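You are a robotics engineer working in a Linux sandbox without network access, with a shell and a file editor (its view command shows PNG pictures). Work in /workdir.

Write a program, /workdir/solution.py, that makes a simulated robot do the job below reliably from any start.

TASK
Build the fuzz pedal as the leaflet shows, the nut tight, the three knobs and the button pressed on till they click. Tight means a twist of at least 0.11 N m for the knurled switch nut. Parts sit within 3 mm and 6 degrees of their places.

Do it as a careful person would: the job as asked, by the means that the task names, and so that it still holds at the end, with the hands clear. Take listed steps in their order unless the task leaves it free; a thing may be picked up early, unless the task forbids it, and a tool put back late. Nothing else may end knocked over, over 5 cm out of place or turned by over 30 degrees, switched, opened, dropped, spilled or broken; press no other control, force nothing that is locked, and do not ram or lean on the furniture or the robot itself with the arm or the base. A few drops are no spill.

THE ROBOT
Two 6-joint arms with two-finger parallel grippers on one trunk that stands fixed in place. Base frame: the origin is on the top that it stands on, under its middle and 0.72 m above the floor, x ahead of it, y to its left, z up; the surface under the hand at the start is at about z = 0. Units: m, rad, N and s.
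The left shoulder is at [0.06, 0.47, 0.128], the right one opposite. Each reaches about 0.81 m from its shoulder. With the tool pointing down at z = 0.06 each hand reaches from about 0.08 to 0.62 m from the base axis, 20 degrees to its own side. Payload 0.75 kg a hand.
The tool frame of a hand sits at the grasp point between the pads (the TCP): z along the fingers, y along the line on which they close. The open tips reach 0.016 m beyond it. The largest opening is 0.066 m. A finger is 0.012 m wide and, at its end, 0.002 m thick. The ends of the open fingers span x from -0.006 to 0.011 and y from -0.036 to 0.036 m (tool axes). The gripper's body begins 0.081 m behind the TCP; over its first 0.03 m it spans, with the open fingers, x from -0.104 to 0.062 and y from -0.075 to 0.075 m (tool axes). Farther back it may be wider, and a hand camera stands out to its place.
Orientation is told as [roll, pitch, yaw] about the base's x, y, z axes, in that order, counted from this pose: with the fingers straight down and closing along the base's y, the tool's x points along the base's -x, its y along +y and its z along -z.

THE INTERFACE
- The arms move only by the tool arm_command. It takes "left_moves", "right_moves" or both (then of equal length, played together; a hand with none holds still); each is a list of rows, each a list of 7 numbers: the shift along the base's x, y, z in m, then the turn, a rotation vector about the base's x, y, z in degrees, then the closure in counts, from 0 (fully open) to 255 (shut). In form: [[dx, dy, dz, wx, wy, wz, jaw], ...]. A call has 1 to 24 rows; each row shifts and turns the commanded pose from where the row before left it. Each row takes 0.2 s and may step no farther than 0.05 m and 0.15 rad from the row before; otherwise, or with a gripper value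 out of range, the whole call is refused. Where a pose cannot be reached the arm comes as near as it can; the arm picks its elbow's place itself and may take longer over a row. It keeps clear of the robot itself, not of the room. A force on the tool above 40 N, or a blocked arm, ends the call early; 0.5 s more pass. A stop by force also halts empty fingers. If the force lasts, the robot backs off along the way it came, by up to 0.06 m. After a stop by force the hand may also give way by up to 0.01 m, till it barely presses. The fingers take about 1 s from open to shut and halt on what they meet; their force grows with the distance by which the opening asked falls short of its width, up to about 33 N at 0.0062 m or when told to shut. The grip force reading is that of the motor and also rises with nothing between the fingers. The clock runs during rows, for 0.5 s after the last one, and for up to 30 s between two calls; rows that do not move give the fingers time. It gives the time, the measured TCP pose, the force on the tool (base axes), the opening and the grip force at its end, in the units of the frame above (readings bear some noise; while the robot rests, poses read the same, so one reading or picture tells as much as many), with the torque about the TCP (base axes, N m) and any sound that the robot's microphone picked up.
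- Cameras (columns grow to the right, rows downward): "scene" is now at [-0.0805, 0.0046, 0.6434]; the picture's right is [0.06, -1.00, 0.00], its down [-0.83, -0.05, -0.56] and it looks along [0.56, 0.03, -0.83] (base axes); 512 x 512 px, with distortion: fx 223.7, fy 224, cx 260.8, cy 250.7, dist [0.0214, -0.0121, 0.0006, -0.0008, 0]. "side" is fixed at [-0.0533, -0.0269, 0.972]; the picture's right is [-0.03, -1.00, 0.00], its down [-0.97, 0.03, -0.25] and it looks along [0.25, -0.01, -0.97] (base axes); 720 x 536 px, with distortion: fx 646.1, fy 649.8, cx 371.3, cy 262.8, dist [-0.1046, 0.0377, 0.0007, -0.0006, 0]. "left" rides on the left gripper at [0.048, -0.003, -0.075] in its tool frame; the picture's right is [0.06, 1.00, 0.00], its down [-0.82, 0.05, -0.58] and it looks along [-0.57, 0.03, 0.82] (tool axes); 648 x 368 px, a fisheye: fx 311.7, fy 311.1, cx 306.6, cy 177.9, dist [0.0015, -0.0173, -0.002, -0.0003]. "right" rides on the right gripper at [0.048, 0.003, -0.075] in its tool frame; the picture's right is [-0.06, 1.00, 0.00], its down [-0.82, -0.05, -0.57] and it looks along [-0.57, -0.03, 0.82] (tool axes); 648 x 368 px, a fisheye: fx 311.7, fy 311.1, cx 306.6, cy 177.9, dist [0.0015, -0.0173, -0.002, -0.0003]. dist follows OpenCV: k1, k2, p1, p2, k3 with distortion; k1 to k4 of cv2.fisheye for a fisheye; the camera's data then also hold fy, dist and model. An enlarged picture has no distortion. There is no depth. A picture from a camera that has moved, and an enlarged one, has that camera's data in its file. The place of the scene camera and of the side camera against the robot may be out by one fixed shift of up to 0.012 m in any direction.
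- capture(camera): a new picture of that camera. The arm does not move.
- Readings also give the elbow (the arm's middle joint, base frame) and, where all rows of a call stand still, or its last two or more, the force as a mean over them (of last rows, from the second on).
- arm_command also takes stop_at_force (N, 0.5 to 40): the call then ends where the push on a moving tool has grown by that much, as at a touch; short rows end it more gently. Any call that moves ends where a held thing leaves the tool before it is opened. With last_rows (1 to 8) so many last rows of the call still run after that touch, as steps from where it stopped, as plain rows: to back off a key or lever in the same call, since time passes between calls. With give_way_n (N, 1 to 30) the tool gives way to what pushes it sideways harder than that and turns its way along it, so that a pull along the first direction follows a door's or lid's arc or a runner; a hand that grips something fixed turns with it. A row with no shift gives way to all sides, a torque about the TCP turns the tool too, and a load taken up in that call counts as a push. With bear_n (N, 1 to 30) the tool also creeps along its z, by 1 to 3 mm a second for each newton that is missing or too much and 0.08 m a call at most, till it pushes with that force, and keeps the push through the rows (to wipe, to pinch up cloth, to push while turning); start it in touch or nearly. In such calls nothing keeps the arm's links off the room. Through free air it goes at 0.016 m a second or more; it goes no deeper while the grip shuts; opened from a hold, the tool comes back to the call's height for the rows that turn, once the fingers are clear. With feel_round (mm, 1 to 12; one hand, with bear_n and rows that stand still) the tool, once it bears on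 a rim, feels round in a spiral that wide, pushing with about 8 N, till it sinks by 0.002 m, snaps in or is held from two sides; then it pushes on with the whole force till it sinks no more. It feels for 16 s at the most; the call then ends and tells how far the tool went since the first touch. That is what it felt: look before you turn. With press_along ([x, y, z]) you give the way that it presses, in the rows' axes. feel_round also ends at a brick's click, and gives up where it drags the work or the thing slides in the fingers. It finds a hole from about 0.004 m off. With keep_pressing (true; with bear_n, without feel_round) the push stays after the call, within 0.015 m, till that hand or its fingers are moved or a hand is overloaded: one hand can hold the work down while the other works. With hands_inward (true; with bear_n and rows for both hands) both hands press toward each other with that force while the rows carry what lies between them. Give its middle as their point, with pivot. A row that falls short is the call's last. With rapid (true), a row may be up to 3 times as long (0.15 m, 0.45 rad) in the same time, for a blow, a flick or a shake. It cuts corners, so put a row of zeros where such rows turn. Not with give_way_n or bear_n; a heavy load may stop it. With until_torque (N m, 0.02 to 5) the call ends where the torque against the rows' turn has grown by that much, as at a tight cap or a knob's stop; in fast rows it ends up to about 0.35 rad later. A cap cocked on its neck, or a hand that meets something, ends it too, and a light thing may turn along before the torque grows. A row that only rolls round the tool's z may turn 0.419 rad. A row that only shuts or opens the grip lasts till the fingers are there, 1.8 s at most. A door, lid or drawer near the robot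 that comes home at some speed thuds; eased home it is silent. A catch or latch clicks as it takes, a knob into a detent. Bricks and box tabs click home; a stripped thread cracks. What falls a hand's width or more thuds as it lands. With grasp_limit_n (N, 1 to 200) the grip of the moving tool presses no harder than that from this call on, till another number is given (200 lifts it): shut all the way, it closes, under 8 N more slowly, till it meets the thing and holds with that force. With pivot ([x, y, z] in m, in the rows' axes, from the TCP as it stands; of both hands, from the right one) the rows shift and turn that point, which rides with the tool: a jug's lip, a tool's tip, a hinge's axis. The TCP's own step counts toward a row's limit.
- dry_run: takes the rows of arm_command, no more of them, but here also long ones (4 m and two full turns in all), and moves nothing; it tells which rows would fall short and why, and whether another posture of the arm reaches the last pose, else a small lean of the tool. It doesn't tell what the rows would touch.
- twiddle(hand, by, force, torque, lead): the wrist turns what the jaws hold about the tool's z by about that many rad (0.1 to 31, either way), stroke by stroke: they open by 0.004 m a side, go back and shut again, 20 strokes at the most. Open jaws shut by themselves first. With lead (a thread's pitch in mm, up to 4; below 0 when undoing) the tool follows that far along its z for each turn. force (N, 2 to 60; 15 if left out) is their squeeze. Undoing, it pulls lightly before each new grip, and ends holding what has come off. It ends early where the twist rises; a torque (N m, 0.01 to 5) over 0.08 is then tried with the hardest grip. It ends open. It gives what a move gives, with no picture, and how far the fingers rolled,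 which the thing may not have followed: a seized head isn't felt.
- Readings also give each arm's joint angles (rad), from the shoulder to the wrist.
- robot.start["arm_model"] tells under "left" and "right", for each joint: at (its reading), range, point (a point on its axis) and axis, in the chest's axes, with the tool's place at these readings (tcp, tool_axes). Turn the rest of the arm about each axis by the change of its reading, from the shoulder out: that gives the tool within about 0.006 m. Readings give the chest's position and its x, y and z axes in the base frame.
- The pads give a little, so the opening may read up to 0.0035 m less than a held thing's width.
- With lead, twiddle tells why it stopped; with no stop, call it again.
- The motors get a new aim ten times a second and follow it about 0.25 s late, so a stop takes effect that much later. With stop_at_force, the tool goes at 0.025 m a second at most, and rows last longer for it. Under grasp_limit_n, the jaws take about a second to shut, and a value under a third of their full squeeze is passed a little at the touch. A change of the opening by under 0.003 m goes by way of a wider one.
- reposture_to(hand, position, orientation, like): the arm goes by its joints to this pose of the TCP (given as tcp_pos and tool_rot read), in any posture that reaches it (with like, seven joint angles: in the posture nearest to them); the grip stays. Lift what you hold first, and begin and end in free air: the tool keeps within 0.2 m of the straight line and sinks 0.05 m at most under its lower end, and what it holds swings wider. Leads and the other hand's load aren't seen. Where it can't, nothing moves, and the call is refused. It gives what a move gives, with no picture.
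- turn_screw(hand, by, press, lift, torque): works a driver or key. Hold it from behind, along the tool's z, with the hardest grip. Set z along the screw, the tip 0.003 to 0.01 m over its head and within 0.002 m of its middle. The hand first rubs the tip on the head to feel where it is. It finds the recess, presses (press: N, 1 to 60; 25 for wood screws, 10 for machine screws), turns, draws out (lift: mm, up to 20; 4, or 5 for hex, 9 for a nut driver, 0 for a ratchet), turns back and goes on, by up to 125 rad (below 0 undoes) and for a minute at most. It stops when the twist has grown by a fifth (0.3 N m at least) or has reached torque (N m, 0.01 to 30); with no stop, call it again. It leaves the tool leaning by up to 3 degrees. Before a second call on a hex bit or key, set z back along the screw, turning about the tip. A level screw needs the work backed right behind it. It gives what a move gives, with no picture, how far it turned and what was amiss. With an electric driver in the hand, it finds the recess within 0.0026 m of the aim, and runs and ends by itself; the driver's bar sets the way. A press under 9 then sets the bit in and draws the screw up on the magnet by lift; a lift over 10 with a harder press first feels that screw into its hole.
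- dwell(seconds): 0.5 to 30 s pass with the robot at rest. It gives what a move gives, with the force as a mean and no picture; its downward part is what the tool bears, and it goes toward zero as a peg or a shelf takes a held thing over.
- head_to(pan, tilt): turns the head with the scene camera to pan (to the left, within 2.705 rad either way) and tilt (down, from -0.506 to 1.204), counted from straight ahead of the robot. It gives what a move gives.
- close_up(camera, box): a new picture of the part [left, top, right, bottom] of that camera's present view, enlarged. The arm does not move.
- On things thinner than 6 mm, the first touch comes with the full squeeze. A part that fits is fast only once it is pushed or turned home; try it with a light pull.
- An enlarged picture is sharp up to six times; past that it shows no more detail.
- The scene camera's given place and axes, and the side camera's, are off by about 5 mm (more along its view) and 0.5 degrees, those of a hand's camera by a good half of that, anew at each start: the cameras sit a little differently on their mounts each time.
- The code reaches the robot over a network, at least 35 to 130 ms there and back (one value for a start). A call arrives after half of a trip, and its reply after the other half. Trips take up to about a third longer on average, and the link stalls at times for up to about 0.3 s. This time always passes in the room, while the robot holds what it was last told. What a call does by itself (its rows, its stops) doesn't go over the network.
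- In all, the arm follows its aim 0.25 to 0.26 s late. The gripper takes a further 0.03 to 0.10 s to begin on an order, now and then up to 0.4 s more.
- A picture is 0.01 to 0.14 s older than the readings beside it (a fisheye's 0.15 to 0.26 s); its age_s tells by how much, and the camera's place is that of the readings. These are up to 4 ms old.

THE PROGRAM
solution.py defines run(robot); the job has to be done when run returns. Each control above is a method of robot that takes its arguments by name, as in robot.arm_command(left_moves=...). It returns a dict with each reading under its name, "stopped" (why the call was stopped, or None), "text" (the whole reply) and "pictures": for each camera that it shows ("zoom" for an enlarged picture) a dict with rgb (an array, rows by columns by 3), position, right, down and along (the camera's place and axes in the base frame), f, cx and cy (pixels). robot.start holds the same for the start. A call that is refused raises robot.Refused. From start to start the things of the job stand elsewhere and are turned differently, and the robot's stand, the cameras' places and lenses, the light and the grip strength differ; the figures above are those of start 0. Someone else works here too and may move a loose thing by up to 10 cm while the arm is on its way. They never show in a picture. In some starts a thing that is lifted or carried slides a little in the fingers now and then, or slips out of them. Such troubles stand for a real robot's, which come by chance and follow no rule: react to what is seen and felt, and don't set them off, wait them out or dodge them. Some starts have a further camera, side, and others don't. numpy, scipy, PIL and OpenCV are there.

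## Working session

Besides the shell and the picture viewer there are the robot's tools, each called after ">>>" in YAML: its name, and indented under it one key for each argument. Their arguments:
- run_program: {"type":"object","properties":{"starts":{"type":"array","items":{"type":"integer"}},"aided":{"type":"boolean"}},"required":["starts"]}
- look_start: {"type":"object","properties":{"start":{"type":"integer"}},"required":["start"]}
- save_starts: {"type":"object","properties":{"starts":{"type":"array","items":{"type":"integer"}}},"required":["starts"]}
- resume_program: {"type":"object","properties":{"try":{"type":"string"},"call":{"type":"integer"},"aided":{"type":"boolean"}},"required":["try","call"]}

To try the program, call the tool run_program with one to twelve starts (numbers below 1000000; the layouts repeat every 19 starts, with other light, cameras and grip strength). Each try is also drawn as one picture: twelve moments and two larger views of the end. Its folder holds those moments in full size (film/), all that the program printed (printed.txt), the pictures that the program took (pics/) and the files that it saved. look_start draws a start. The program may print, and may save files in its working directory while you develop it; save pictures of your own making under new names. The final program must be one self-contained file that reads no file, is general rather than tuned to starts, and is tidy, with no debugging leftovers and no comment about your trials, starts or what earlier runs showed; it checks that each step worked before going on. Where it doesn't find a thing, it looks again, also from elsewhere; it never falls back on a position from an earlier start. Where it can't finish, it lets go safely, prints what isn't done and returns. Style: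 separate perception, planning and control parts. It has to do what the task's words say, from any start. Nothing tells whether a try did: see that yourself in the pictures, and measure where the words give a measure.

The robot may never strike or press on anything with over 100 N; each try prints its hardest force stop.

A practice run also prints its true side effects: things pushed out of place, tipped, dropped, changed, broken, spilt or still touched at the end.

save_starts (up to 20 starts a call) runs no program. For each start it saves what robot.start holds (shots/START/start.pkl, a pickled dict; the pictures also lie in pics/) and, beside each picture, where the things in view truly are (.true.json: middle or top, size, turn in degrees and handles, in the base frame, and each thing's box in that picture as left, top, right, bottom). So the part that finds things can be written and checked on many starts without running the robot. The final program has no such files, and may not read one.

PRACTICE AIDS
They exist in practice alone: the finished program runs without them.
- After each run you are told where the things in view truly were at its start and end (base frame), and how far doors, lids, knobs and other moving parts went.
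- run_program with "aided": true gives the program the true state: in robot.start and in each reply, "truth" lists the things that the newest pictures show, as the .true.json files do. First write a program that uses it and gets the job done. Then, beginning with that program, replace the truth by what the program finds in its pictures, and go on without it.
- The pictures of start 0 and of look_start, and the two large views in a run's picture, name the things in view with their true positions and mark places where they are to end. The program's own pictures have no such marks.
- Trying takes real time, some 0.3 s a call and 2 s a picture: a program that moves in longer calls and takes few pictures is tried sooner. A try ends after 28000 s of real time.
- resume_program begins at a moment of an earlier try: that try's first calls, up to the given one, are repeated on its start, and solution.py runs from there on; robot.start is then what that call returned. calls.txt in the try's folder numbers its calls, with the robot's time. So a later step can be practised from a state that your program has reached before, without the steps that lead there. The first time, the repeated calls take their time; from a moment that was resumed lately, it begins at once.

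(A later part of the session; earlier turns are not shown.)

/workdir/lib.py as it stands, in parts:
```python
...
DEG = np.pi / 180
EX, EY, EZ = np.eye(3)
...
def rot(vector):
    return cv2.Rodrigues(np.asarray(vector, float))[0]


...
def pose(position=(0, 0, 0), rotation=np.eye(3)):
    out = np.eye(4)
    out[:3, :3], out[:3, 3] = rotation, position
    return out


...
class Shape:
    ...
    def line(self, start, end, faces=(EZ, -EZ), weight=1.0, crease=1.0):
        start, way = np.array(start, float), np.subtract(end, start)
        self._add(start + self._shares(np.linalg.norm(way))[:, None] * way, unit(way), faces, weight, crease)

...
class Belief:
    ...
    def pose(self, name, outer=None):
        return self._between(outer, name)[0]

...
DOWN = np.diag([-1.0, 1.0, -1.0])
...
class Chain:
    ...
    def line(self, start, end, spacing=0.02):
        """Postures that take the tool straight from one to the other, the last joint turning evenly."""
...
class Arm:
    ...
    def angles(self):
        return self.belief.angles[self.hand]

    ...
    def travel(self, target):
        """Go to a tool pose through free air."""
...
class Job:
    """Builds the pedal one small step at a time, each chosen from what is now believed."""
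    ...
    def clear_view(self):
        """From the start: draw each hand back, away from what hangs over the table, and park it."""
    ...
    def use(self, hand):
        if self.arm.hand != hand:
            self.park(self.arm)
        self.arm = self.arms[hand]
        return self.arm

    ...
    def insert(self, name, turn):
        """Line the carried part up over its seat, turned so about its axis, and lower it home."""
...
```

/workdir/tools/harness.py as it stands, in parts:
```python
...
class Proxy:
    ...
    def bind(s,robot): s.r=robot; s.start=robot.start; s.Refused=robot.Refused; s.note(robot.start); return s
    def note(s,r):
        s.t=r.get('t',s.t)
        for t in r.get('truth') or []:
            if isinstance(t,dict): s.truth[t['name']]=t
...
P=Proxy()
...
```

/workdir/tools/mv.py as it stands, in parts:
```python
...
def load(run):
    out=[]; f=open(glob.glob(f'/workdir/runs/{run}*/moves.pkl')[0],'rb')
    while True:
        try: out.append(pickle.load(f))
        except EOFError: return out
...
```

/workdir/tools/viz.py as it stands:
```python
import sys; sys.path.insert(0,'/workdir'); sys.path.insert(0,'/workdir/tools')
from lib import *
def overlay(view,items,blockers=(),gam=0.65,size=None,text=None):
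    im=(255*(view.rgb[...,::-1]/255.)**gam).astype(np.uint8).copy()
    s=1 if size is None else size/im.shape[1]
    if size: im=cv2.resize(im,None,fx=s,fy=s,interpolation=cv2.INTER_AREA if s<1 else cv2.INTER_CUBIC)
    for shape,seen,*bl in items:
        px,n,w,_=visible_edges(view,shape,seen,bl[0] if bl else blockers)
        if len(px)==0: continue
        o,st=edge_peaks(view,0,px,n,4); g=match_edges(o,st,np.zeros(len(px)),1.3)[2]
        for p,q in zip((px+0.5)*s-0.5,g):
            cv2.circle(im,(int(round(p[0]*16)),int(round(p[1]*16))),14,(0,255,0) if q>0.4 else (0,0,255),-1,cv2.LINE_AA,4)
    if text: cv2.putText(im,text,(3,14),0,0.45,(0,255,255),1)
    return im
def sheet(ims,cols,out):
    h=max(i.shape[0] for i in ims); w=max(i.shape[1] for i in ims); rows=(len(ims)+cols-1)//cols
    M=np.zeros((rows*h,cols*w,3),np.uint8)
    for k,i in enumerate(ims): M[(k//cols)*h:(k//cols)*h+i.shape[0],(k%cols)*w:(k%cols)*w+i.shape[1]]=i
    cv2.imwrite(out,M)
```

View /workdir/v/a.png

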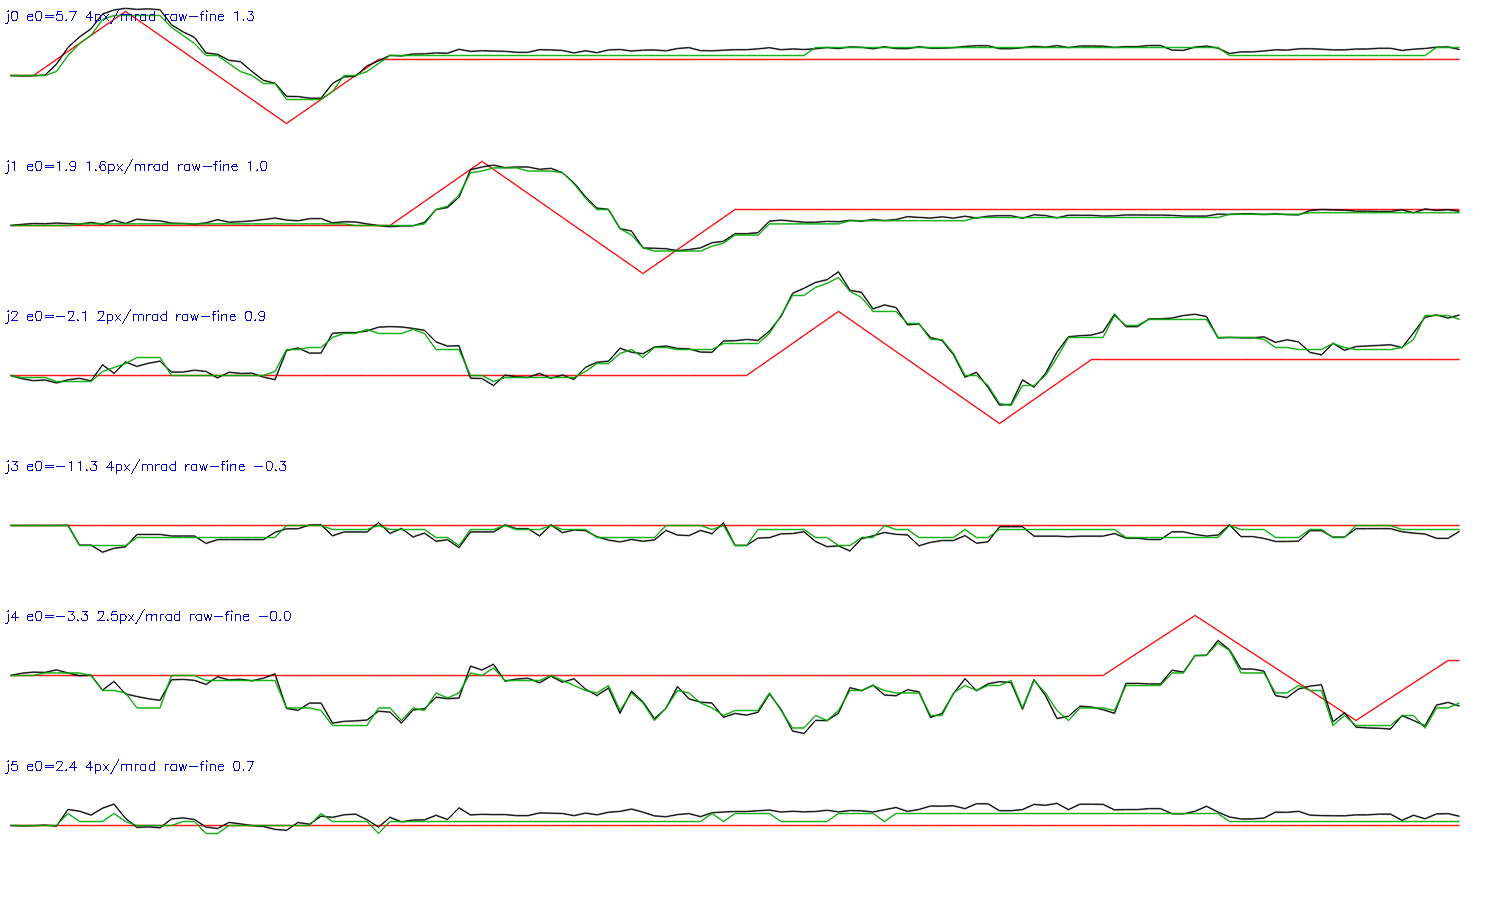

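```bash
cd /workdir && cat > solution.py <<'E'
import sys; sys.path.insert(0,'/workdir/tools')
from harness import *
def run(robot):
    job=Job(P.bind(robot)); job.clear_view(); R=[]
    arm=job.use('right'); arm.travel(pose((.2,.0,.12),rot(45*DEG*EZ)@DOWN))
    def go(tag,rows,**o):
        r=P.arm_command(right_moves=[[*map(float,x),0] for x in rows],**o); arm.note(r)
        R.append(dict(tag=tag,q=arm.angles.copy(),raw=np.array(r['right_joint angles'])[arm.chain.used],F=r['right_force'],t=r['t'],p=r['right_tcp_pos']))
    Z=np.zeros(6); X=np.eye(6)
    for k in range(12): go('zero',[Z])
    for k in range(20): go('tinyroll',[X[5]*.002*(-1)**k])
    for k in range(20): go('roll',[X[5]*.3*(-1)**k])
    for k in range(20): go('tinyx',[X[0]*2e-6*(-1)**k])
    for k in range(20): go('x.3',[X[0]*3e-4*(-1)**k])
    for k in range(20): go('x.3 back',[X[0]*3e-4,-X[0]*3e-4])
    for k in range(20): go('x.3 saf',[X[0]*3e-4*(-1)**k],stop_at_force=30)
    for k in range(20): go('x.3 give',[X[0]*3e-4*(-1)**k],give_way_n=30)
    pickle.dump(R,open('exp.pkl','wb'))
E
```

```text
(no output)
```

>>> run_program:
  starts: [7]
  aided: true

```text
start 7: the program ran to its end; ended at 136 s after 160 calls; force stops 0; side effects: none; picture: runs/024_start7/film.png
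truly, at the start (base frame, m): pedal base middle [0.178, 0.052, 0.029], turned 90.0 degrees; block battery middle [0.088, 0.135, 0.009], turned -50.0 degrees; circuit board middle [0.408, 0.085, 0.017], turned -43.0 degrees; pedal shell middle [0.386, 0.374, 0.022], turned 46.0 degrees; nylon washer middle [0.26, -0.07, 0.017], turned -90.0 degrees; knurled switch nut middle [0.348, 0.004, 0.004], turned -123.0 degrees; footswitch button middle [0.363, -0.078, 0.011], turned 101.0 degrees; blue pedal knob middle [0.202, -0.136, 0.008], turned 125.0 degrees; red pedal knob middle [0.212, 0.119, 0.008], turned -166.0 degrees; cream pedal knob middle [0.297, -0.262, 0.008], turned 99.0 degrees; boom microphone middle [0.48, -0.12, 0.287], turned 90.0 degrees; knob board middle [0.29, -0.125, 0.008], turned -90.0 degrees; case board middle [0.345, 0.278, 0.008], turned -110.0 degrees; pedal leaflet middle [0.604, 0.03, 0.133], turned -90.0 degrees; pickup leaflet middle [0.604, 0.455, 0.133], turned -90.0 degrees
truly, at the end (base frame, m): pedal base middle [0.178, 0.052, 0.029], turned 90.0 degrees; block battery middle [0.088, 0.135, 0.009], turned -50.0 degrees; circuit board middle [0.408, 0.085, 0.017], turned -43.0 degrees; pedal shell middle [0.386, 0.374, 0.022], turned 46.0 degrees; nylon washer middle [0.26, -0.07, 0.017], turned -90.0 degrees; knurled switch nut middle [0.348, 0.004, 0.004], turned -123.0 degrees; footswitch button middle [0.363, -0.078, 0.011], turned 101.0 degrees; blue pedal knob middle [0.202, -0.136, 0.008], turned 125.0 degrees; red pedal knob middle [0.212, 0.119, 0.008], turned -166.0 degrees; cream pedal knob middle [0.297, -0.262, 0.008], turned 99.0 degrees; knob board middle [0.29, -0.125, 0.008], turned -90.0 degrees; case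 board middle [0.345, 0.278, 0.008], turned -110.0 degrees; pickup leaflet middle [0.604, 0.455, 0.133], turned -90.0 degrees; boom microphone middle [0.48, -0.12, 0.287], turned 90.0 degrees; pedal leaflet middle [0.604, 0.03, 0.133], turned -90.0 degrees
```

```bash
cd /workdir && python3 - <<'E'
import pickle,numpy as np,cv2
R=pickle.load(open('runs/024_start7/exp.pkl','rb')); q0=R[0]['q']
im=np.full((800,1550,3),255,np.uint8)
S=[(f'j{j}',[r['q'][j] for r in R],3) for j in range(5)]+[('xyz'[j],[r['p'][j] for r in R],12) for j in range(3)]
for k,(n,v,sc) in enumerate(S):
    y0=60+95*k; v=np.array(v); pts=np.c_[10+10*np.arange(len(v)),y0-sc*1000*(v-v[0])]
    cv2.polylines(im,[np.int32(pts*16)],False,(0,0,0),1,cv2.LINE_AA,4); cv2.putText(im,f'{n} {sc}px/m',(5,y0-15),0,.45,(200,0,0),1)
for i,r in enumerate(R):
    if i==0 or r['tag']!=R[i-1]['tag']: cv2.line(im,(5+10*i,0),(5+10*i,800),(0,0,255)); cv2.putText(im,r['tag'],(8+10*i,12),0,.45,(0,0,255),1)
cv2.imwrite('v/a.png',im); print(q0,np.diff([r['t'] for r in R])[::10].round(1))
E
```

```text
[ 1.28812594  0.4995677   1.23499089 -0.00425274  1.41815399  0.49937823] [0.7 0.8 0.7 0.8 0.7 0.8 0.7 0.8 0.7 0.8 0.9 1.  0.7 0.8 0.7 0.8]
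```

View /workdir/v/a.png

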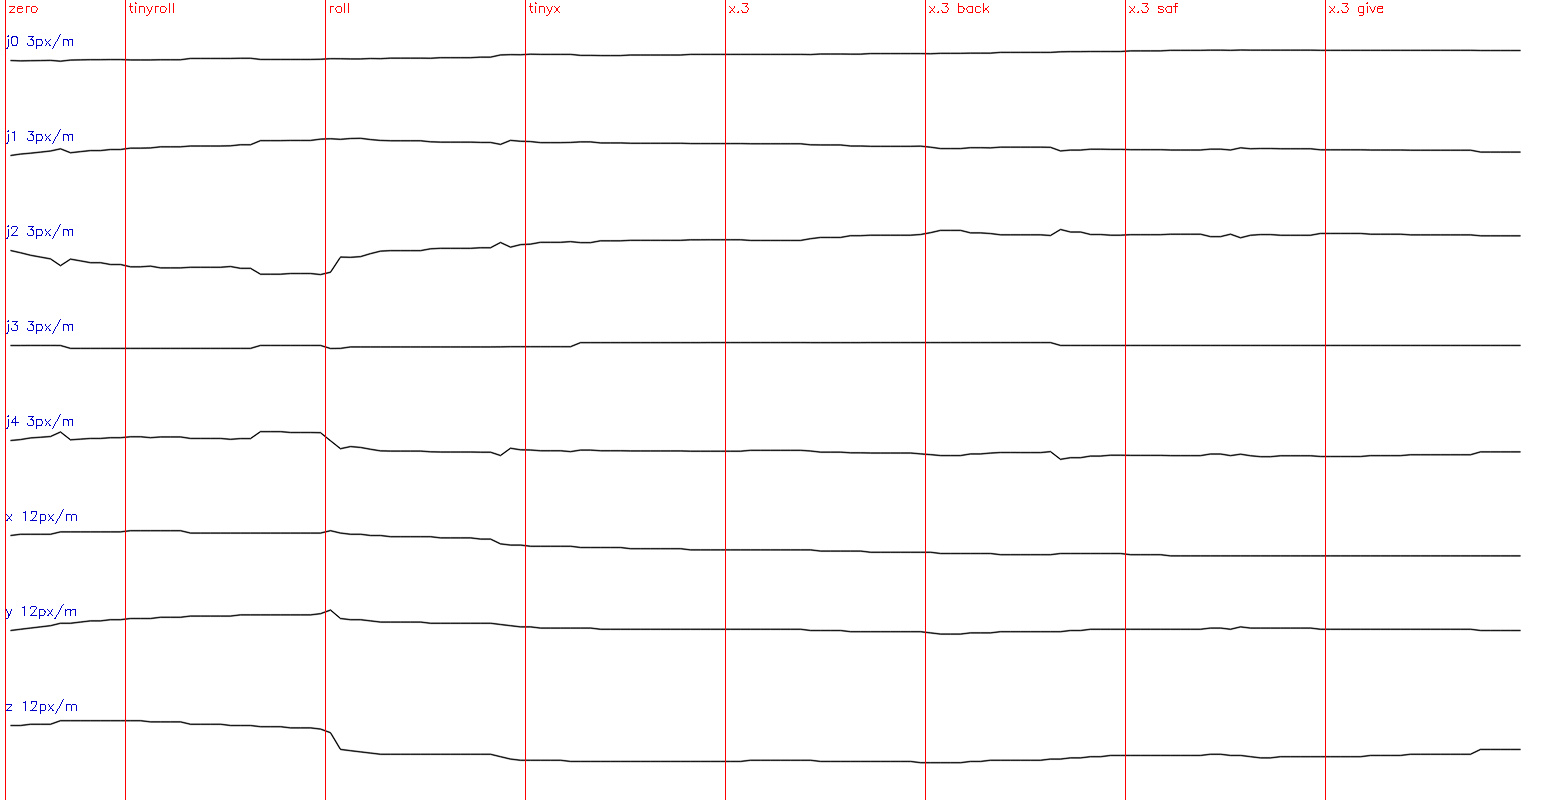

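```bash
cd /workdir && python3 - <<'E'
s=open('solution.py').read()
i=s.index("    for k in range(12)"); j=s.index("    pickle.dump")
s=s[:i]+'''    for k in range(16): go('.6',[X[0]*6e-4*(-1)**k])
    for k in range(16): go('.9',[X[0]*9e-4*(-1)**k])
    for k in range(16): go('1.2',[X[0]*12e-4*(-1)**k])
    for k in range(16): go('4x.3',[X[0]*3e-4*(-1)**k]*4)
    for k in range(16): go('3',[X[0]*3e-3*(-1)**k])
    for k in range(16): go('10x.3',[X[0]*3e-4*(-1)**k]*10)
    for k in range(16): go('3 back',[X[0]*3e-3,-X[0]*3e-3])
    for k in range(16): go('3 saf',[X[0]*3e-3*(-1)**k],stop_at_force=30)
    for k in range(12): go('3 give',[X[0]*3e-3*(-1)**k],give_way_n=30)
    for k in range(12): go('15',[X[0]*15e-3*(-1)**k])
'''+s[j:]
open('solution.py','w').write(s)
E
cat > /tmp/pl.py <<'E'
import pickle,numpy as np,cv2,sys
R=pickle.load(open(f'/workdir/runs/{sys.argv[1]}/exp.pkl','rb')); q0=R[0]['q']
im=np.full((800,1550,3),255,np.uint8); w=1530/len(R)
S=[(f'j{j}',[r['q'][j] for r in R],3) for j in range(5)]+[('xyz'[j],[r['p'][j] for r in R],12) for j in range(3)]
for k,(n,v,sc) in enumerate(S):
    y0=60+95*k; v=np.array(v); pts=np.c_[10+w*np.arange(len(v)),y0-sc*1000*(v-v[0])]
    cv2.polylines(im,[np.int32(pts*16)],False,(0,0,0),1,cv2.LINE_AA,4); cv2.putText(im,f'{n} {sc}px/m',(5,y0-15),0,.45,(200,0,0),1)
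for i,r in enumerate(R):
    if i==0 or r['tag']!=R[i-1]['tag']: x=int(5+w*i); cv2.line(im,(x,0),(x,800),(0,0,255)); cv2.putText(im,r['tag'],(3+x,12),0,.45,(0,0,255),1)
cv2.imwrite('/workdir/v/a.png',im)
E
```

```text
(no output)
```

>>> resume_program:
  try: "runs/024_start7"
  call: 0

```text
refused: call: 1 to 160 in that try
```

```bash
cd /workdir && python3 /tmp/pl.py 025_start7
```

```text
Traceback (most recent call last):
  File "/tmp/pl.py", line 2, in <module>
    R=pickle.load(open(f'/workdir/runs/{sys.argv[1]}/exp.pkl','rb')); q0=R[0]['q']
                  ~~~~^^^^^^^^^^^^^^^^^^^^^^^^^^^^^^^^^^^^^^^^^^^^^
FileNotFoundError: [Errno 2] No such file or directory: '/workdir/runs/025_start7/exp.pkl'
```

View /workdir/v/a.png

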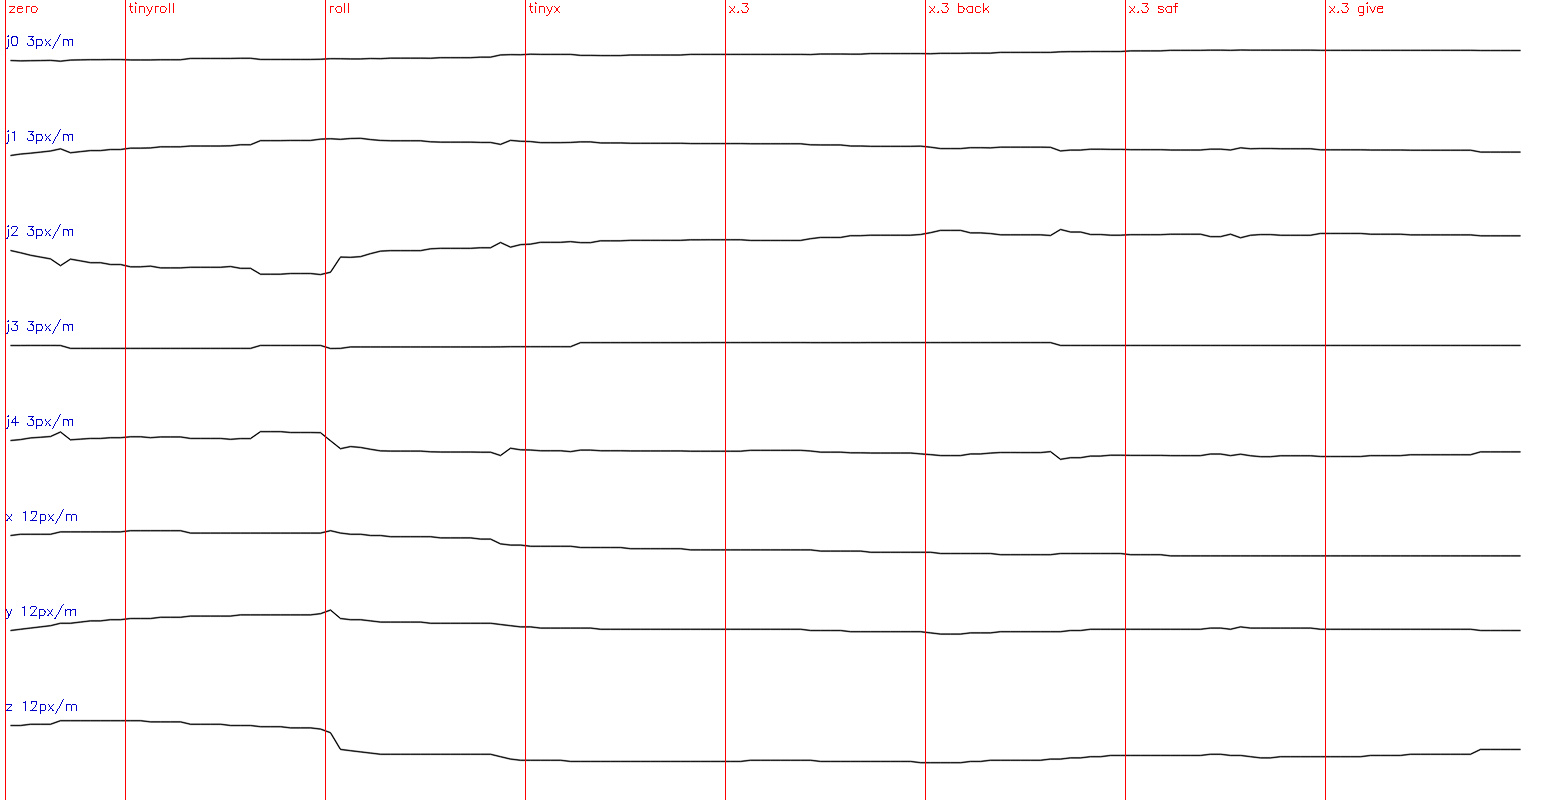

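>>> run_program:
  starts: [7]
  aided: true

```text
start 7: the program ran to its end; ended at 175 s after 160 calls; force stops 0; side effects: none; picture: runs/025_start7/film.png
truly, at the start (base frame, m): pedal base middle [0.178, 0.052, 0.029], turned 90.0 degrees; block battery middle [0.088, 0.135, 0.009], turned -50.0 degrees; circuit board middle [0.408, 0.085, 0.017], turned -43.0 degrees; pedal shell middle [0.386, 0.374, 0.022], turned 46.0 degrees; nylon washer middle [0.26, -0.07, 0.017], turned -90.0 degrees; knurled switch nut middle [0.348, 0.004, 0.004], turned -123.0 degrees; footswitch button middle [0.363, -0.078, 0.011], turned 101.0 degrees; blue pedal knob middle [0.202, -0.136, 0.008], turned 125.0 degrees; red pedal knob middle [0.212, 0.119, 0.008], turned -166.0 degrees; cream pedal knob middle [0.297, -0.262, 0.008], turned 99.0 degrees; boom microphone middle [0.48, -0.12, 0.287], turned 90.0 degrees; knob board middle [0.29, -0.125, 0.008], turned -90.0 degrees; case board middle [0.345, 0.278, 0.008], turned -110.0 degrees; pedal leaflet middle [0.604, 0.03, 0.133], turned -90.0 degrees; pickup leaflet middle [0.604, 0.455, 0.133], turned -90.0 degrees
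truly, at the end (base frame, m): pedal base middle [0.178, 0.052, 0.029], turned 90.0 degrees; block battery middle [0.088, 0.135, 0.009], turned -50.0 degrees; circuit board middle [0.408, 0.085, 0.017], turned -43.0 degrees; pedal shell middle [0.386, 0.374, 0.022], turned 46.0 degrees; nylon washer middle [0.26, -0.07, 0.017], turned -90.0 degrees; knurled switch nut middle [0.348, 0.004, 0.004], turned -123.0 degrees; footswitch button middle [0.363, -0.078, 0.011], turned 101.0 degrees; blue pedal knob middle [0.202, -0.136, 0.008], turned 125.0 degrees; red pedal knob middle [0.212, 0.119, 0.008], turned -166.0 degrees; cream pedal knob middle [0.297, -0.262, 0.008], turned 99.0 degrees; knob board middle [0.29, -0.125, 0.008], turned -90.0 degrees; case board middle [0.345, 0.278, 0.008], turned -110.0 degrees; pickup leaflet middle [0.604, 0.455, 0.133], turned -90.0 degrees; boom microphone middle [0.48, -0.12, 0.287], turned 90.0 degrees; pedal leaflet middle [0.604, 0.03, 0.133], turned -90.0 degrees
```

```bash
cd /workdir && python3 /tmp/pl.py $(ls runs | tail -1)
```

```text
(no output)
```

View /workdir/v/a.png

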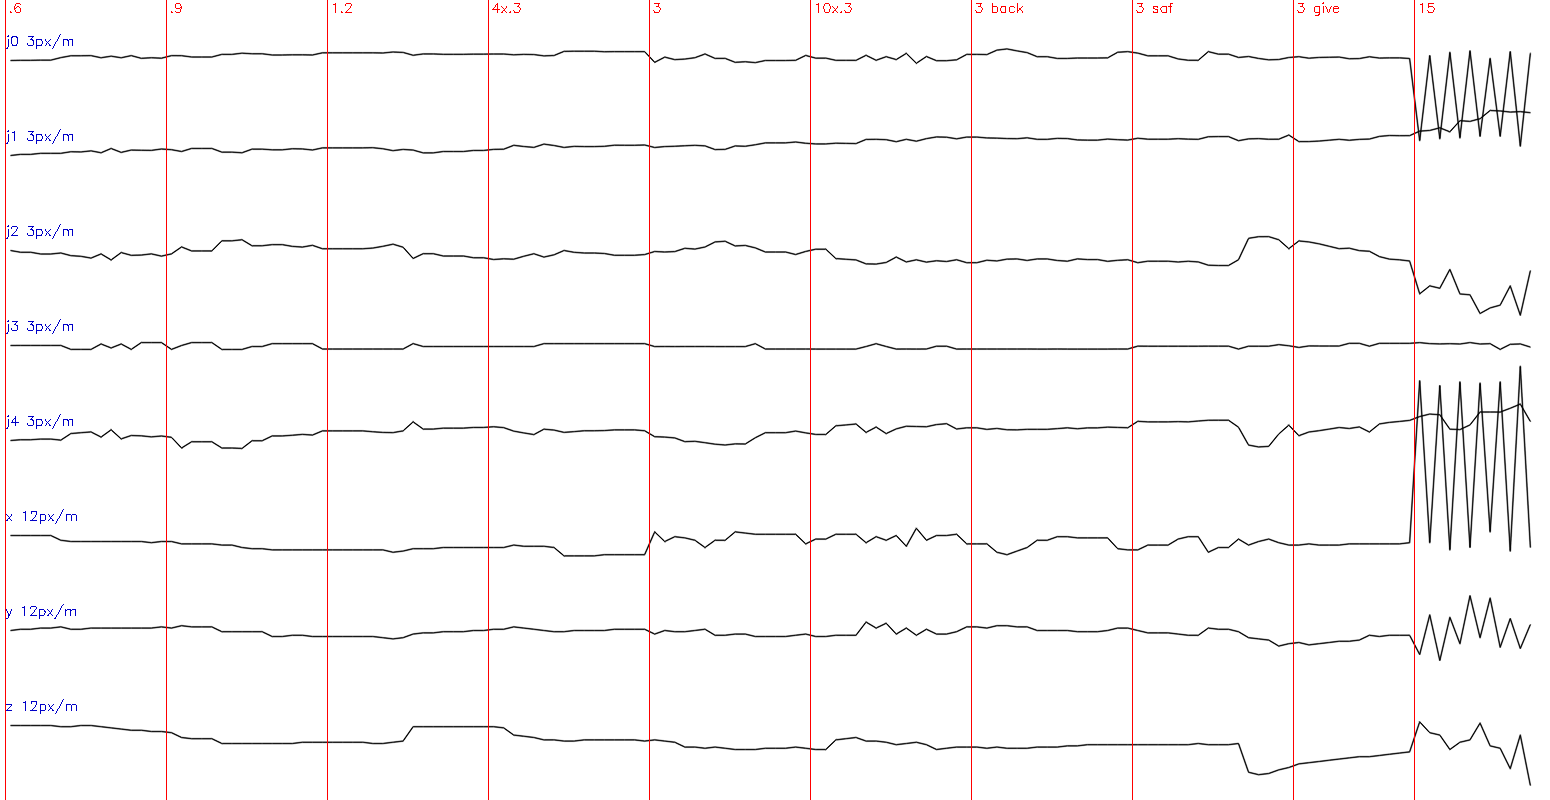

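```bash
cd /workdir && cat > solution.py <<'E'
import sys; sys.path.insert(0,'/workdir/tools')
from harness import *
def run(robot):
    job=Job(P.bind(robot)); job.clear_view(); R=[]
    arm=job.use('right'); arm.travel(pose((.17,.0,.17),rot(45*DEG*EZ)@DOWN)); C=np.zeros(3)
    def go(tag,rows,**o):
        r=P.arm_command(right_moves=[[*map(float,x),0] for x in rows],**o); arm.note(r); C[:]+=np.sum(rows,0)[:3]
        R.append(dict(tag=tag,q=arm.angles.copy(),F=r['right_force'],t=r['t'],p=np.array(r['right_tcp_pos'])-C))
    d=np.array([1,-.25,-1,0,0,0.])*1e-3; d/=np.linalg.norm(d)*1e3
    for tag,rows,n,o in (('.25',[d*.25],24,{}),('.45',[d*.45],20,{}),('.9',[d*.9],20,{}),('1.5',[d*1.5],20,{}),('3',[d*3],16,{}),('4x.4',[d*.4]*4,20,{}),('1.5 give',[d*1.5],20,dict(give_way_n=30)),('1.5 saf',[d*1.5],16,dict(stop_at_force=35))):
        go('pre',[d*15]); tot=np.sum(rows,0)*n+d*15
        for k in range(n): go(tag,rows,**o)
        go('pre',[-tot/2]*2); del R[-1]; del R[-n-1]
    pickle.dump(R,open('exp.pkl','wb'))
E
```

```text
(no output)
```

>>> resume_program:
  try: "runs/025_start7"
  call: 1

```text
start 7: the program crashed; ended at 2 s after 0 calls; force stops 0; side effects: none; picture: runs/026_start7/film.png
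truly, at the start (base frame, m): pedal base middle [0.178, 0.052, 0.029], turned 90.0 degrees; block battery middle [0.088, 0.135, 0.009], turned -50.0 degrees; circuit board middle [0.408, 0.085, 0.017], turned -43.0 degrees; pedal shell middle [0.386, 0.374, 0.022], turned 46.0 degrees; nylon washer middle [0.26, -0.07, 0.017], turned -90.0 degrees; knurled switch nut middle [0.348, 0.004, 0.004], turned -123.0 degrees; footswitch button middle [0.363, -0.078, 0.011], turned 101.0 degrees; blue pedal knob middle [0.202, -0.136, 0.008], turned 125.0 degrees; red pedal knob middle [0.212, 0.119, 0.008], turned -166.0 degrees; cream pedal knob middle [0.297, -0.262, 0.008], turned 99.0 degrees; boom microphone middle [0.48, -0.12, 0.287], turned 90.0 degrees; knob board middle [0.29, -0.125, 0.008], turned -90.0 degrees; case board middle [0.345, 0.278, 0.008], turned -110.0 degrees; pedal leaflet middle [0.604, 0.03, 0.133], turned -90.0 degrees; pickup leaflet middle [0.604, 0.455, 0.133], turned -90.0 degrees
truly, at the end (base frame, m): pedal base middle [0.178, 0.052, 0.029], turned 90.0 degrees; block battery middle [0.088, 0.135, 0.009], turned -50.0 degrees; circuit board middle [0.408, 0.085, 0.017], turned -43.0 degrees; pedal shell middle [0.386, 0.374, 0.022], turned 46.0 degrees; nylon washer middle [0.26, -0.07, 0.017], turned -90.0 degrees; knurled switch nut middle [0.348, 0.004, 0.004], turned -123.0 degrees; footswitch button middle [0.363, -0.078, 0.011], turned 101.0 degrees; blue pedal knob middle [0.202, -0.136, 0.008], turned 125.0 degrees; red pedal knob middle [0.212, 0.119, 0.008], turned -166.0 degrees; cream pedal knob middle [0.297, -0.262, 0.008], turned 99.0 degrees; boom microphone middle [0.48, -0.12, 0.287], turned 90.0 degrees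; knob board middle [0.29, -0.125, 0.008], turned -90.0 degrees; case board middle [0.345, 0.278, 0.008], turned -110.0 degrees; pedal leaflet middle [0.604, 0.03, 0.133], turned -90.0 degrees
Traceback (most recent call last):
  File "solution.py", line 4, in run
    job=Job(P.bind(robot)); job.clear_view(); R=[]
  File "/workdir/lib.py", line 1607, in __init__
    self.arms = {hand: Arm(robot, self.belief, hand) for hand in HANDS}
                       ~~~^^^^^^^^^^^^^^^^^^^^^^^^^^
  File "/workdir/lib.py", line 1456, in __init__
    self.camera = HandCamera(robot, belief, hand)
                  ~~~~~~~~~~^^^^^^^^^^^^^^^^^^^^^
  File "/workdir/lib.py", line 1029, in __init__
    picture = robot.start["pictures"][hand]
              ~~~~~~~~~~~~~~~~~~~~~~~^^^^^^
KeyError: 'left'
```

```bash
cd /workdir; ls; wc -l src/*.py tools/*; cat solution.py; cat /tmp/pl.py; ls runs | tail -8
```

```text
__pycache__
build.sh
lib.py
pics
runs
shots
solution.py
src
start0
tools
v
     24 src/00_head.py
     84 src/10_geometry.py
    130 src/20_shape.py
    195 src/25_parts.py
    231 src/30_fit.py
    112 src/35_belief.py
    244 src/40_survey.py
    141 src/45_eyes.py
     87 src/50_kinematics.py
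     84 src/55_room.py
    105 src/60_grasps.py
    158 src/70_arm.py
    440 src/80_steps.py
      0 tools/__pycache__
     19 tools/an1.py
     30 tools/an2.py
     19 tools/an3.py
     17 tools/an4.py
     29 tools/calib0.py
     42 tools/calib1.py
     73 tools/dev.py
      7 tools/ed.py
     43 tools/fing.py
    137 tools/harness.py
      5 tools/lg.sh
     14 tools/mont.py
     13 tools/mv.py
     36 tools/pshapes.py
      8 tools/sdata.py
     14 tools/t_col.py
     21 tools/t_col2.py
     13 tools/t_dbg.py
     14 tools/t_fing.py
     23 tools/t_first.py
     21 tools/t_survey.py
     19 tools/viz.py
   2652 total
import sys; sys.path.insert(0,'/workdir/tools')
from harness import *
def run(robot):
    job=Job(P.bind(robot)); job.clear_view(); R=[]
    arm=job.use('right'); arm.travel(pose((.17,.0,.17),rot(45*DEG*EZ)@DOWN)); C=np.zeros(3)
    def go(tag,rows,**o):
        r=P.arm_command(right_moves=[[*map(float,x),0] for x in rows],**o); arm.note(r); C[:]+=np.sum(rows,0)[:3]
        R.append(dict(tag=tag,q=arm.angles.copy(),F=r['right_force'],t=r['t'],p=np.array(r['right_tcp_pos'])-C))
    d=np.array([1,-.25,-1,0,0,0.])*1e-3; d/=np.linalg.norm(d)*1e3
    for tag,rows,n,o in (('.25',[d*.25],24,{}),('.45',[d*.45],20,{}),('.9',[d*.9],20,{}),('1.5',[d*1.5],20,{}),('3',[d*3],16,{}),('4x.4',[d*.4]*4,20,{}),('1.5 give',[d*1.5],20,dict(give_way_n=30)),('1.5 saf',[d*1.5],16,dict(stop_at_force=35))):
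        go('pre',[d*15]); tot=np.sum(rows,0)*n+d*15
        for k in range(n): go(tag,rows,**o)
        go('pre',[-tot/2]*2); del R[-1]; del R[-n-1]
    pickle.dump(R,open('exp.pkl','wb'))
import pickle,numpy as np,cv2,sys
R=pickle.load(open(f'/workdir/runs/{sys.argv[1]}/exp.pkl','rb')); q0=R[0]['q']
im=np.full((800,1550,3),255,np.uint8); w=1530/len(R)
S=[(f'j{j}',[r['q'][j] for r in R],3) for j in range(5)]+[('xyz'[j],[r['p'][j] for r in R],12) for j in range(3)]
for k,(n,v,sc) in enumerate(S):
    y0=60+95*k; v=np.array(v); pts=np.c_[10+w*np.arange(len(v)),y0-sc*1000*(v-v[0])]
    cv2.polylines(im,[np.int32(pts*16)],False,(0,0,0),1,cv2.LINE_AA,4); cv2.putText(im,f'{n} {sc}px/m',(5,y0-15),0,.45,(200,0,0),1)
for i,r in enumerate(R):
    if i==0 or r['tag']!=R[i-1]['tag']: x=int(5+w*i); cv2.line(im,(x,0),(x,800),(0,0,255)); cv2.putText(im,r['tag'],(3+x,12),0,.45,(0,0,255),1)
cv2.imwrite('/workdir/v/a.png',im)
021_start5
021_start6
021_start9
022_start7
023_start7
024_start7
025_start7
026_start7wc: tools/__pycache__: Is a directory
```

>>> run_program:
  starts: [7]

```text
start 7: the program ran to its end; ended at 161 s after 180 calls; force stops 0; side effects: none; picture: runs/027_start7/film.png
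truly, at the start (base frame, m): pedal base middle [0.178, 0.052, 0.029], turned 90.0 degrees; block battery middle [0.088, 0.135, 0.009], turned -50.0 degrees; circuit board middle [0.408, 0.085, 0.017], turned -43.0 degrees; pedal shell middle [0.386, 0.374, 0.022], turned 46.0 degrees; nylon washer middle [0.26, -0.07, 0.017], turned -90.0 degrees; knurled switch nut middle [0.348, 0.004, 0.004], turned -123.0 degrees; footswitch button middle [0.363, -0.078, 0.011], turned 101.0 degrees; blue pedal knob middle [0.202, -0.136, 0.008], turned 125.0 degrees; red pedal knob middle [0.212, 0.119, 0.008], turned -166.0 degrees; cream pedal knob middle [0.297, -0.262, 0.008], turned 99.0 degrees; boom microphone middle [0.48, -0.12, 0.287], turned 90.0 degrees; knob board middle [0.29, -0.125, 0.008], turned -90.0 degrees; case board middle [0.345, 0.278, 0.008], turned -110.0 degrees; pedal leaflet middle [0.604, 0.03, 0.133], turned -90.0 degrees; pickup leaflet middle [0.604, 0.455, 0.133], turned -90.0 degrees
truly, at the end (base frame, m): pedal base middle [0.178, 0.052, 0.029], turned 90.0 degrees; block battery middle [0.088, 0.135, 0.009], turned -50.0 degrees; circuit board middle [0.408, 0.085, 0.017], turned -43.0 degrees; pedal shell middle [0.386, 0.374, 0.022], turned 46.0 degrees; nylon washer middle [0.26, -0.07, 0.017], turned -90.0 degrees; knurled switch nut middle [0.348, 0.004, 0.004], turned -123.0 degrees; footswitch button middle [0.363, -0.078, 0.011], turned 101.0 degrees; blue pedal knob middle [0.202, -0.136, 0.008], turned 125.0 degrees; red pedal knob middle [0.212, 0.119, 0.008], turned -166.0 degrees; cream pedal knob middle [0.297, -0.262, 0.008], turned 99.0 degrees; knob board middle [0.29, -0.125, 0.008], turned -90.0 degrees; case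 board middle [0.345, 0.278, 0.008], turned -110.0 degrees; pickup leaflet middle [0.604, 0.455, 0.133], turned -90.0 degrees; boom microphone middle [0.48, -0.12, 0.287], turned 90.0 degrees; pedal leaflet middle [0.604, 0.03, 0.133], turned -90.0 degrees
```

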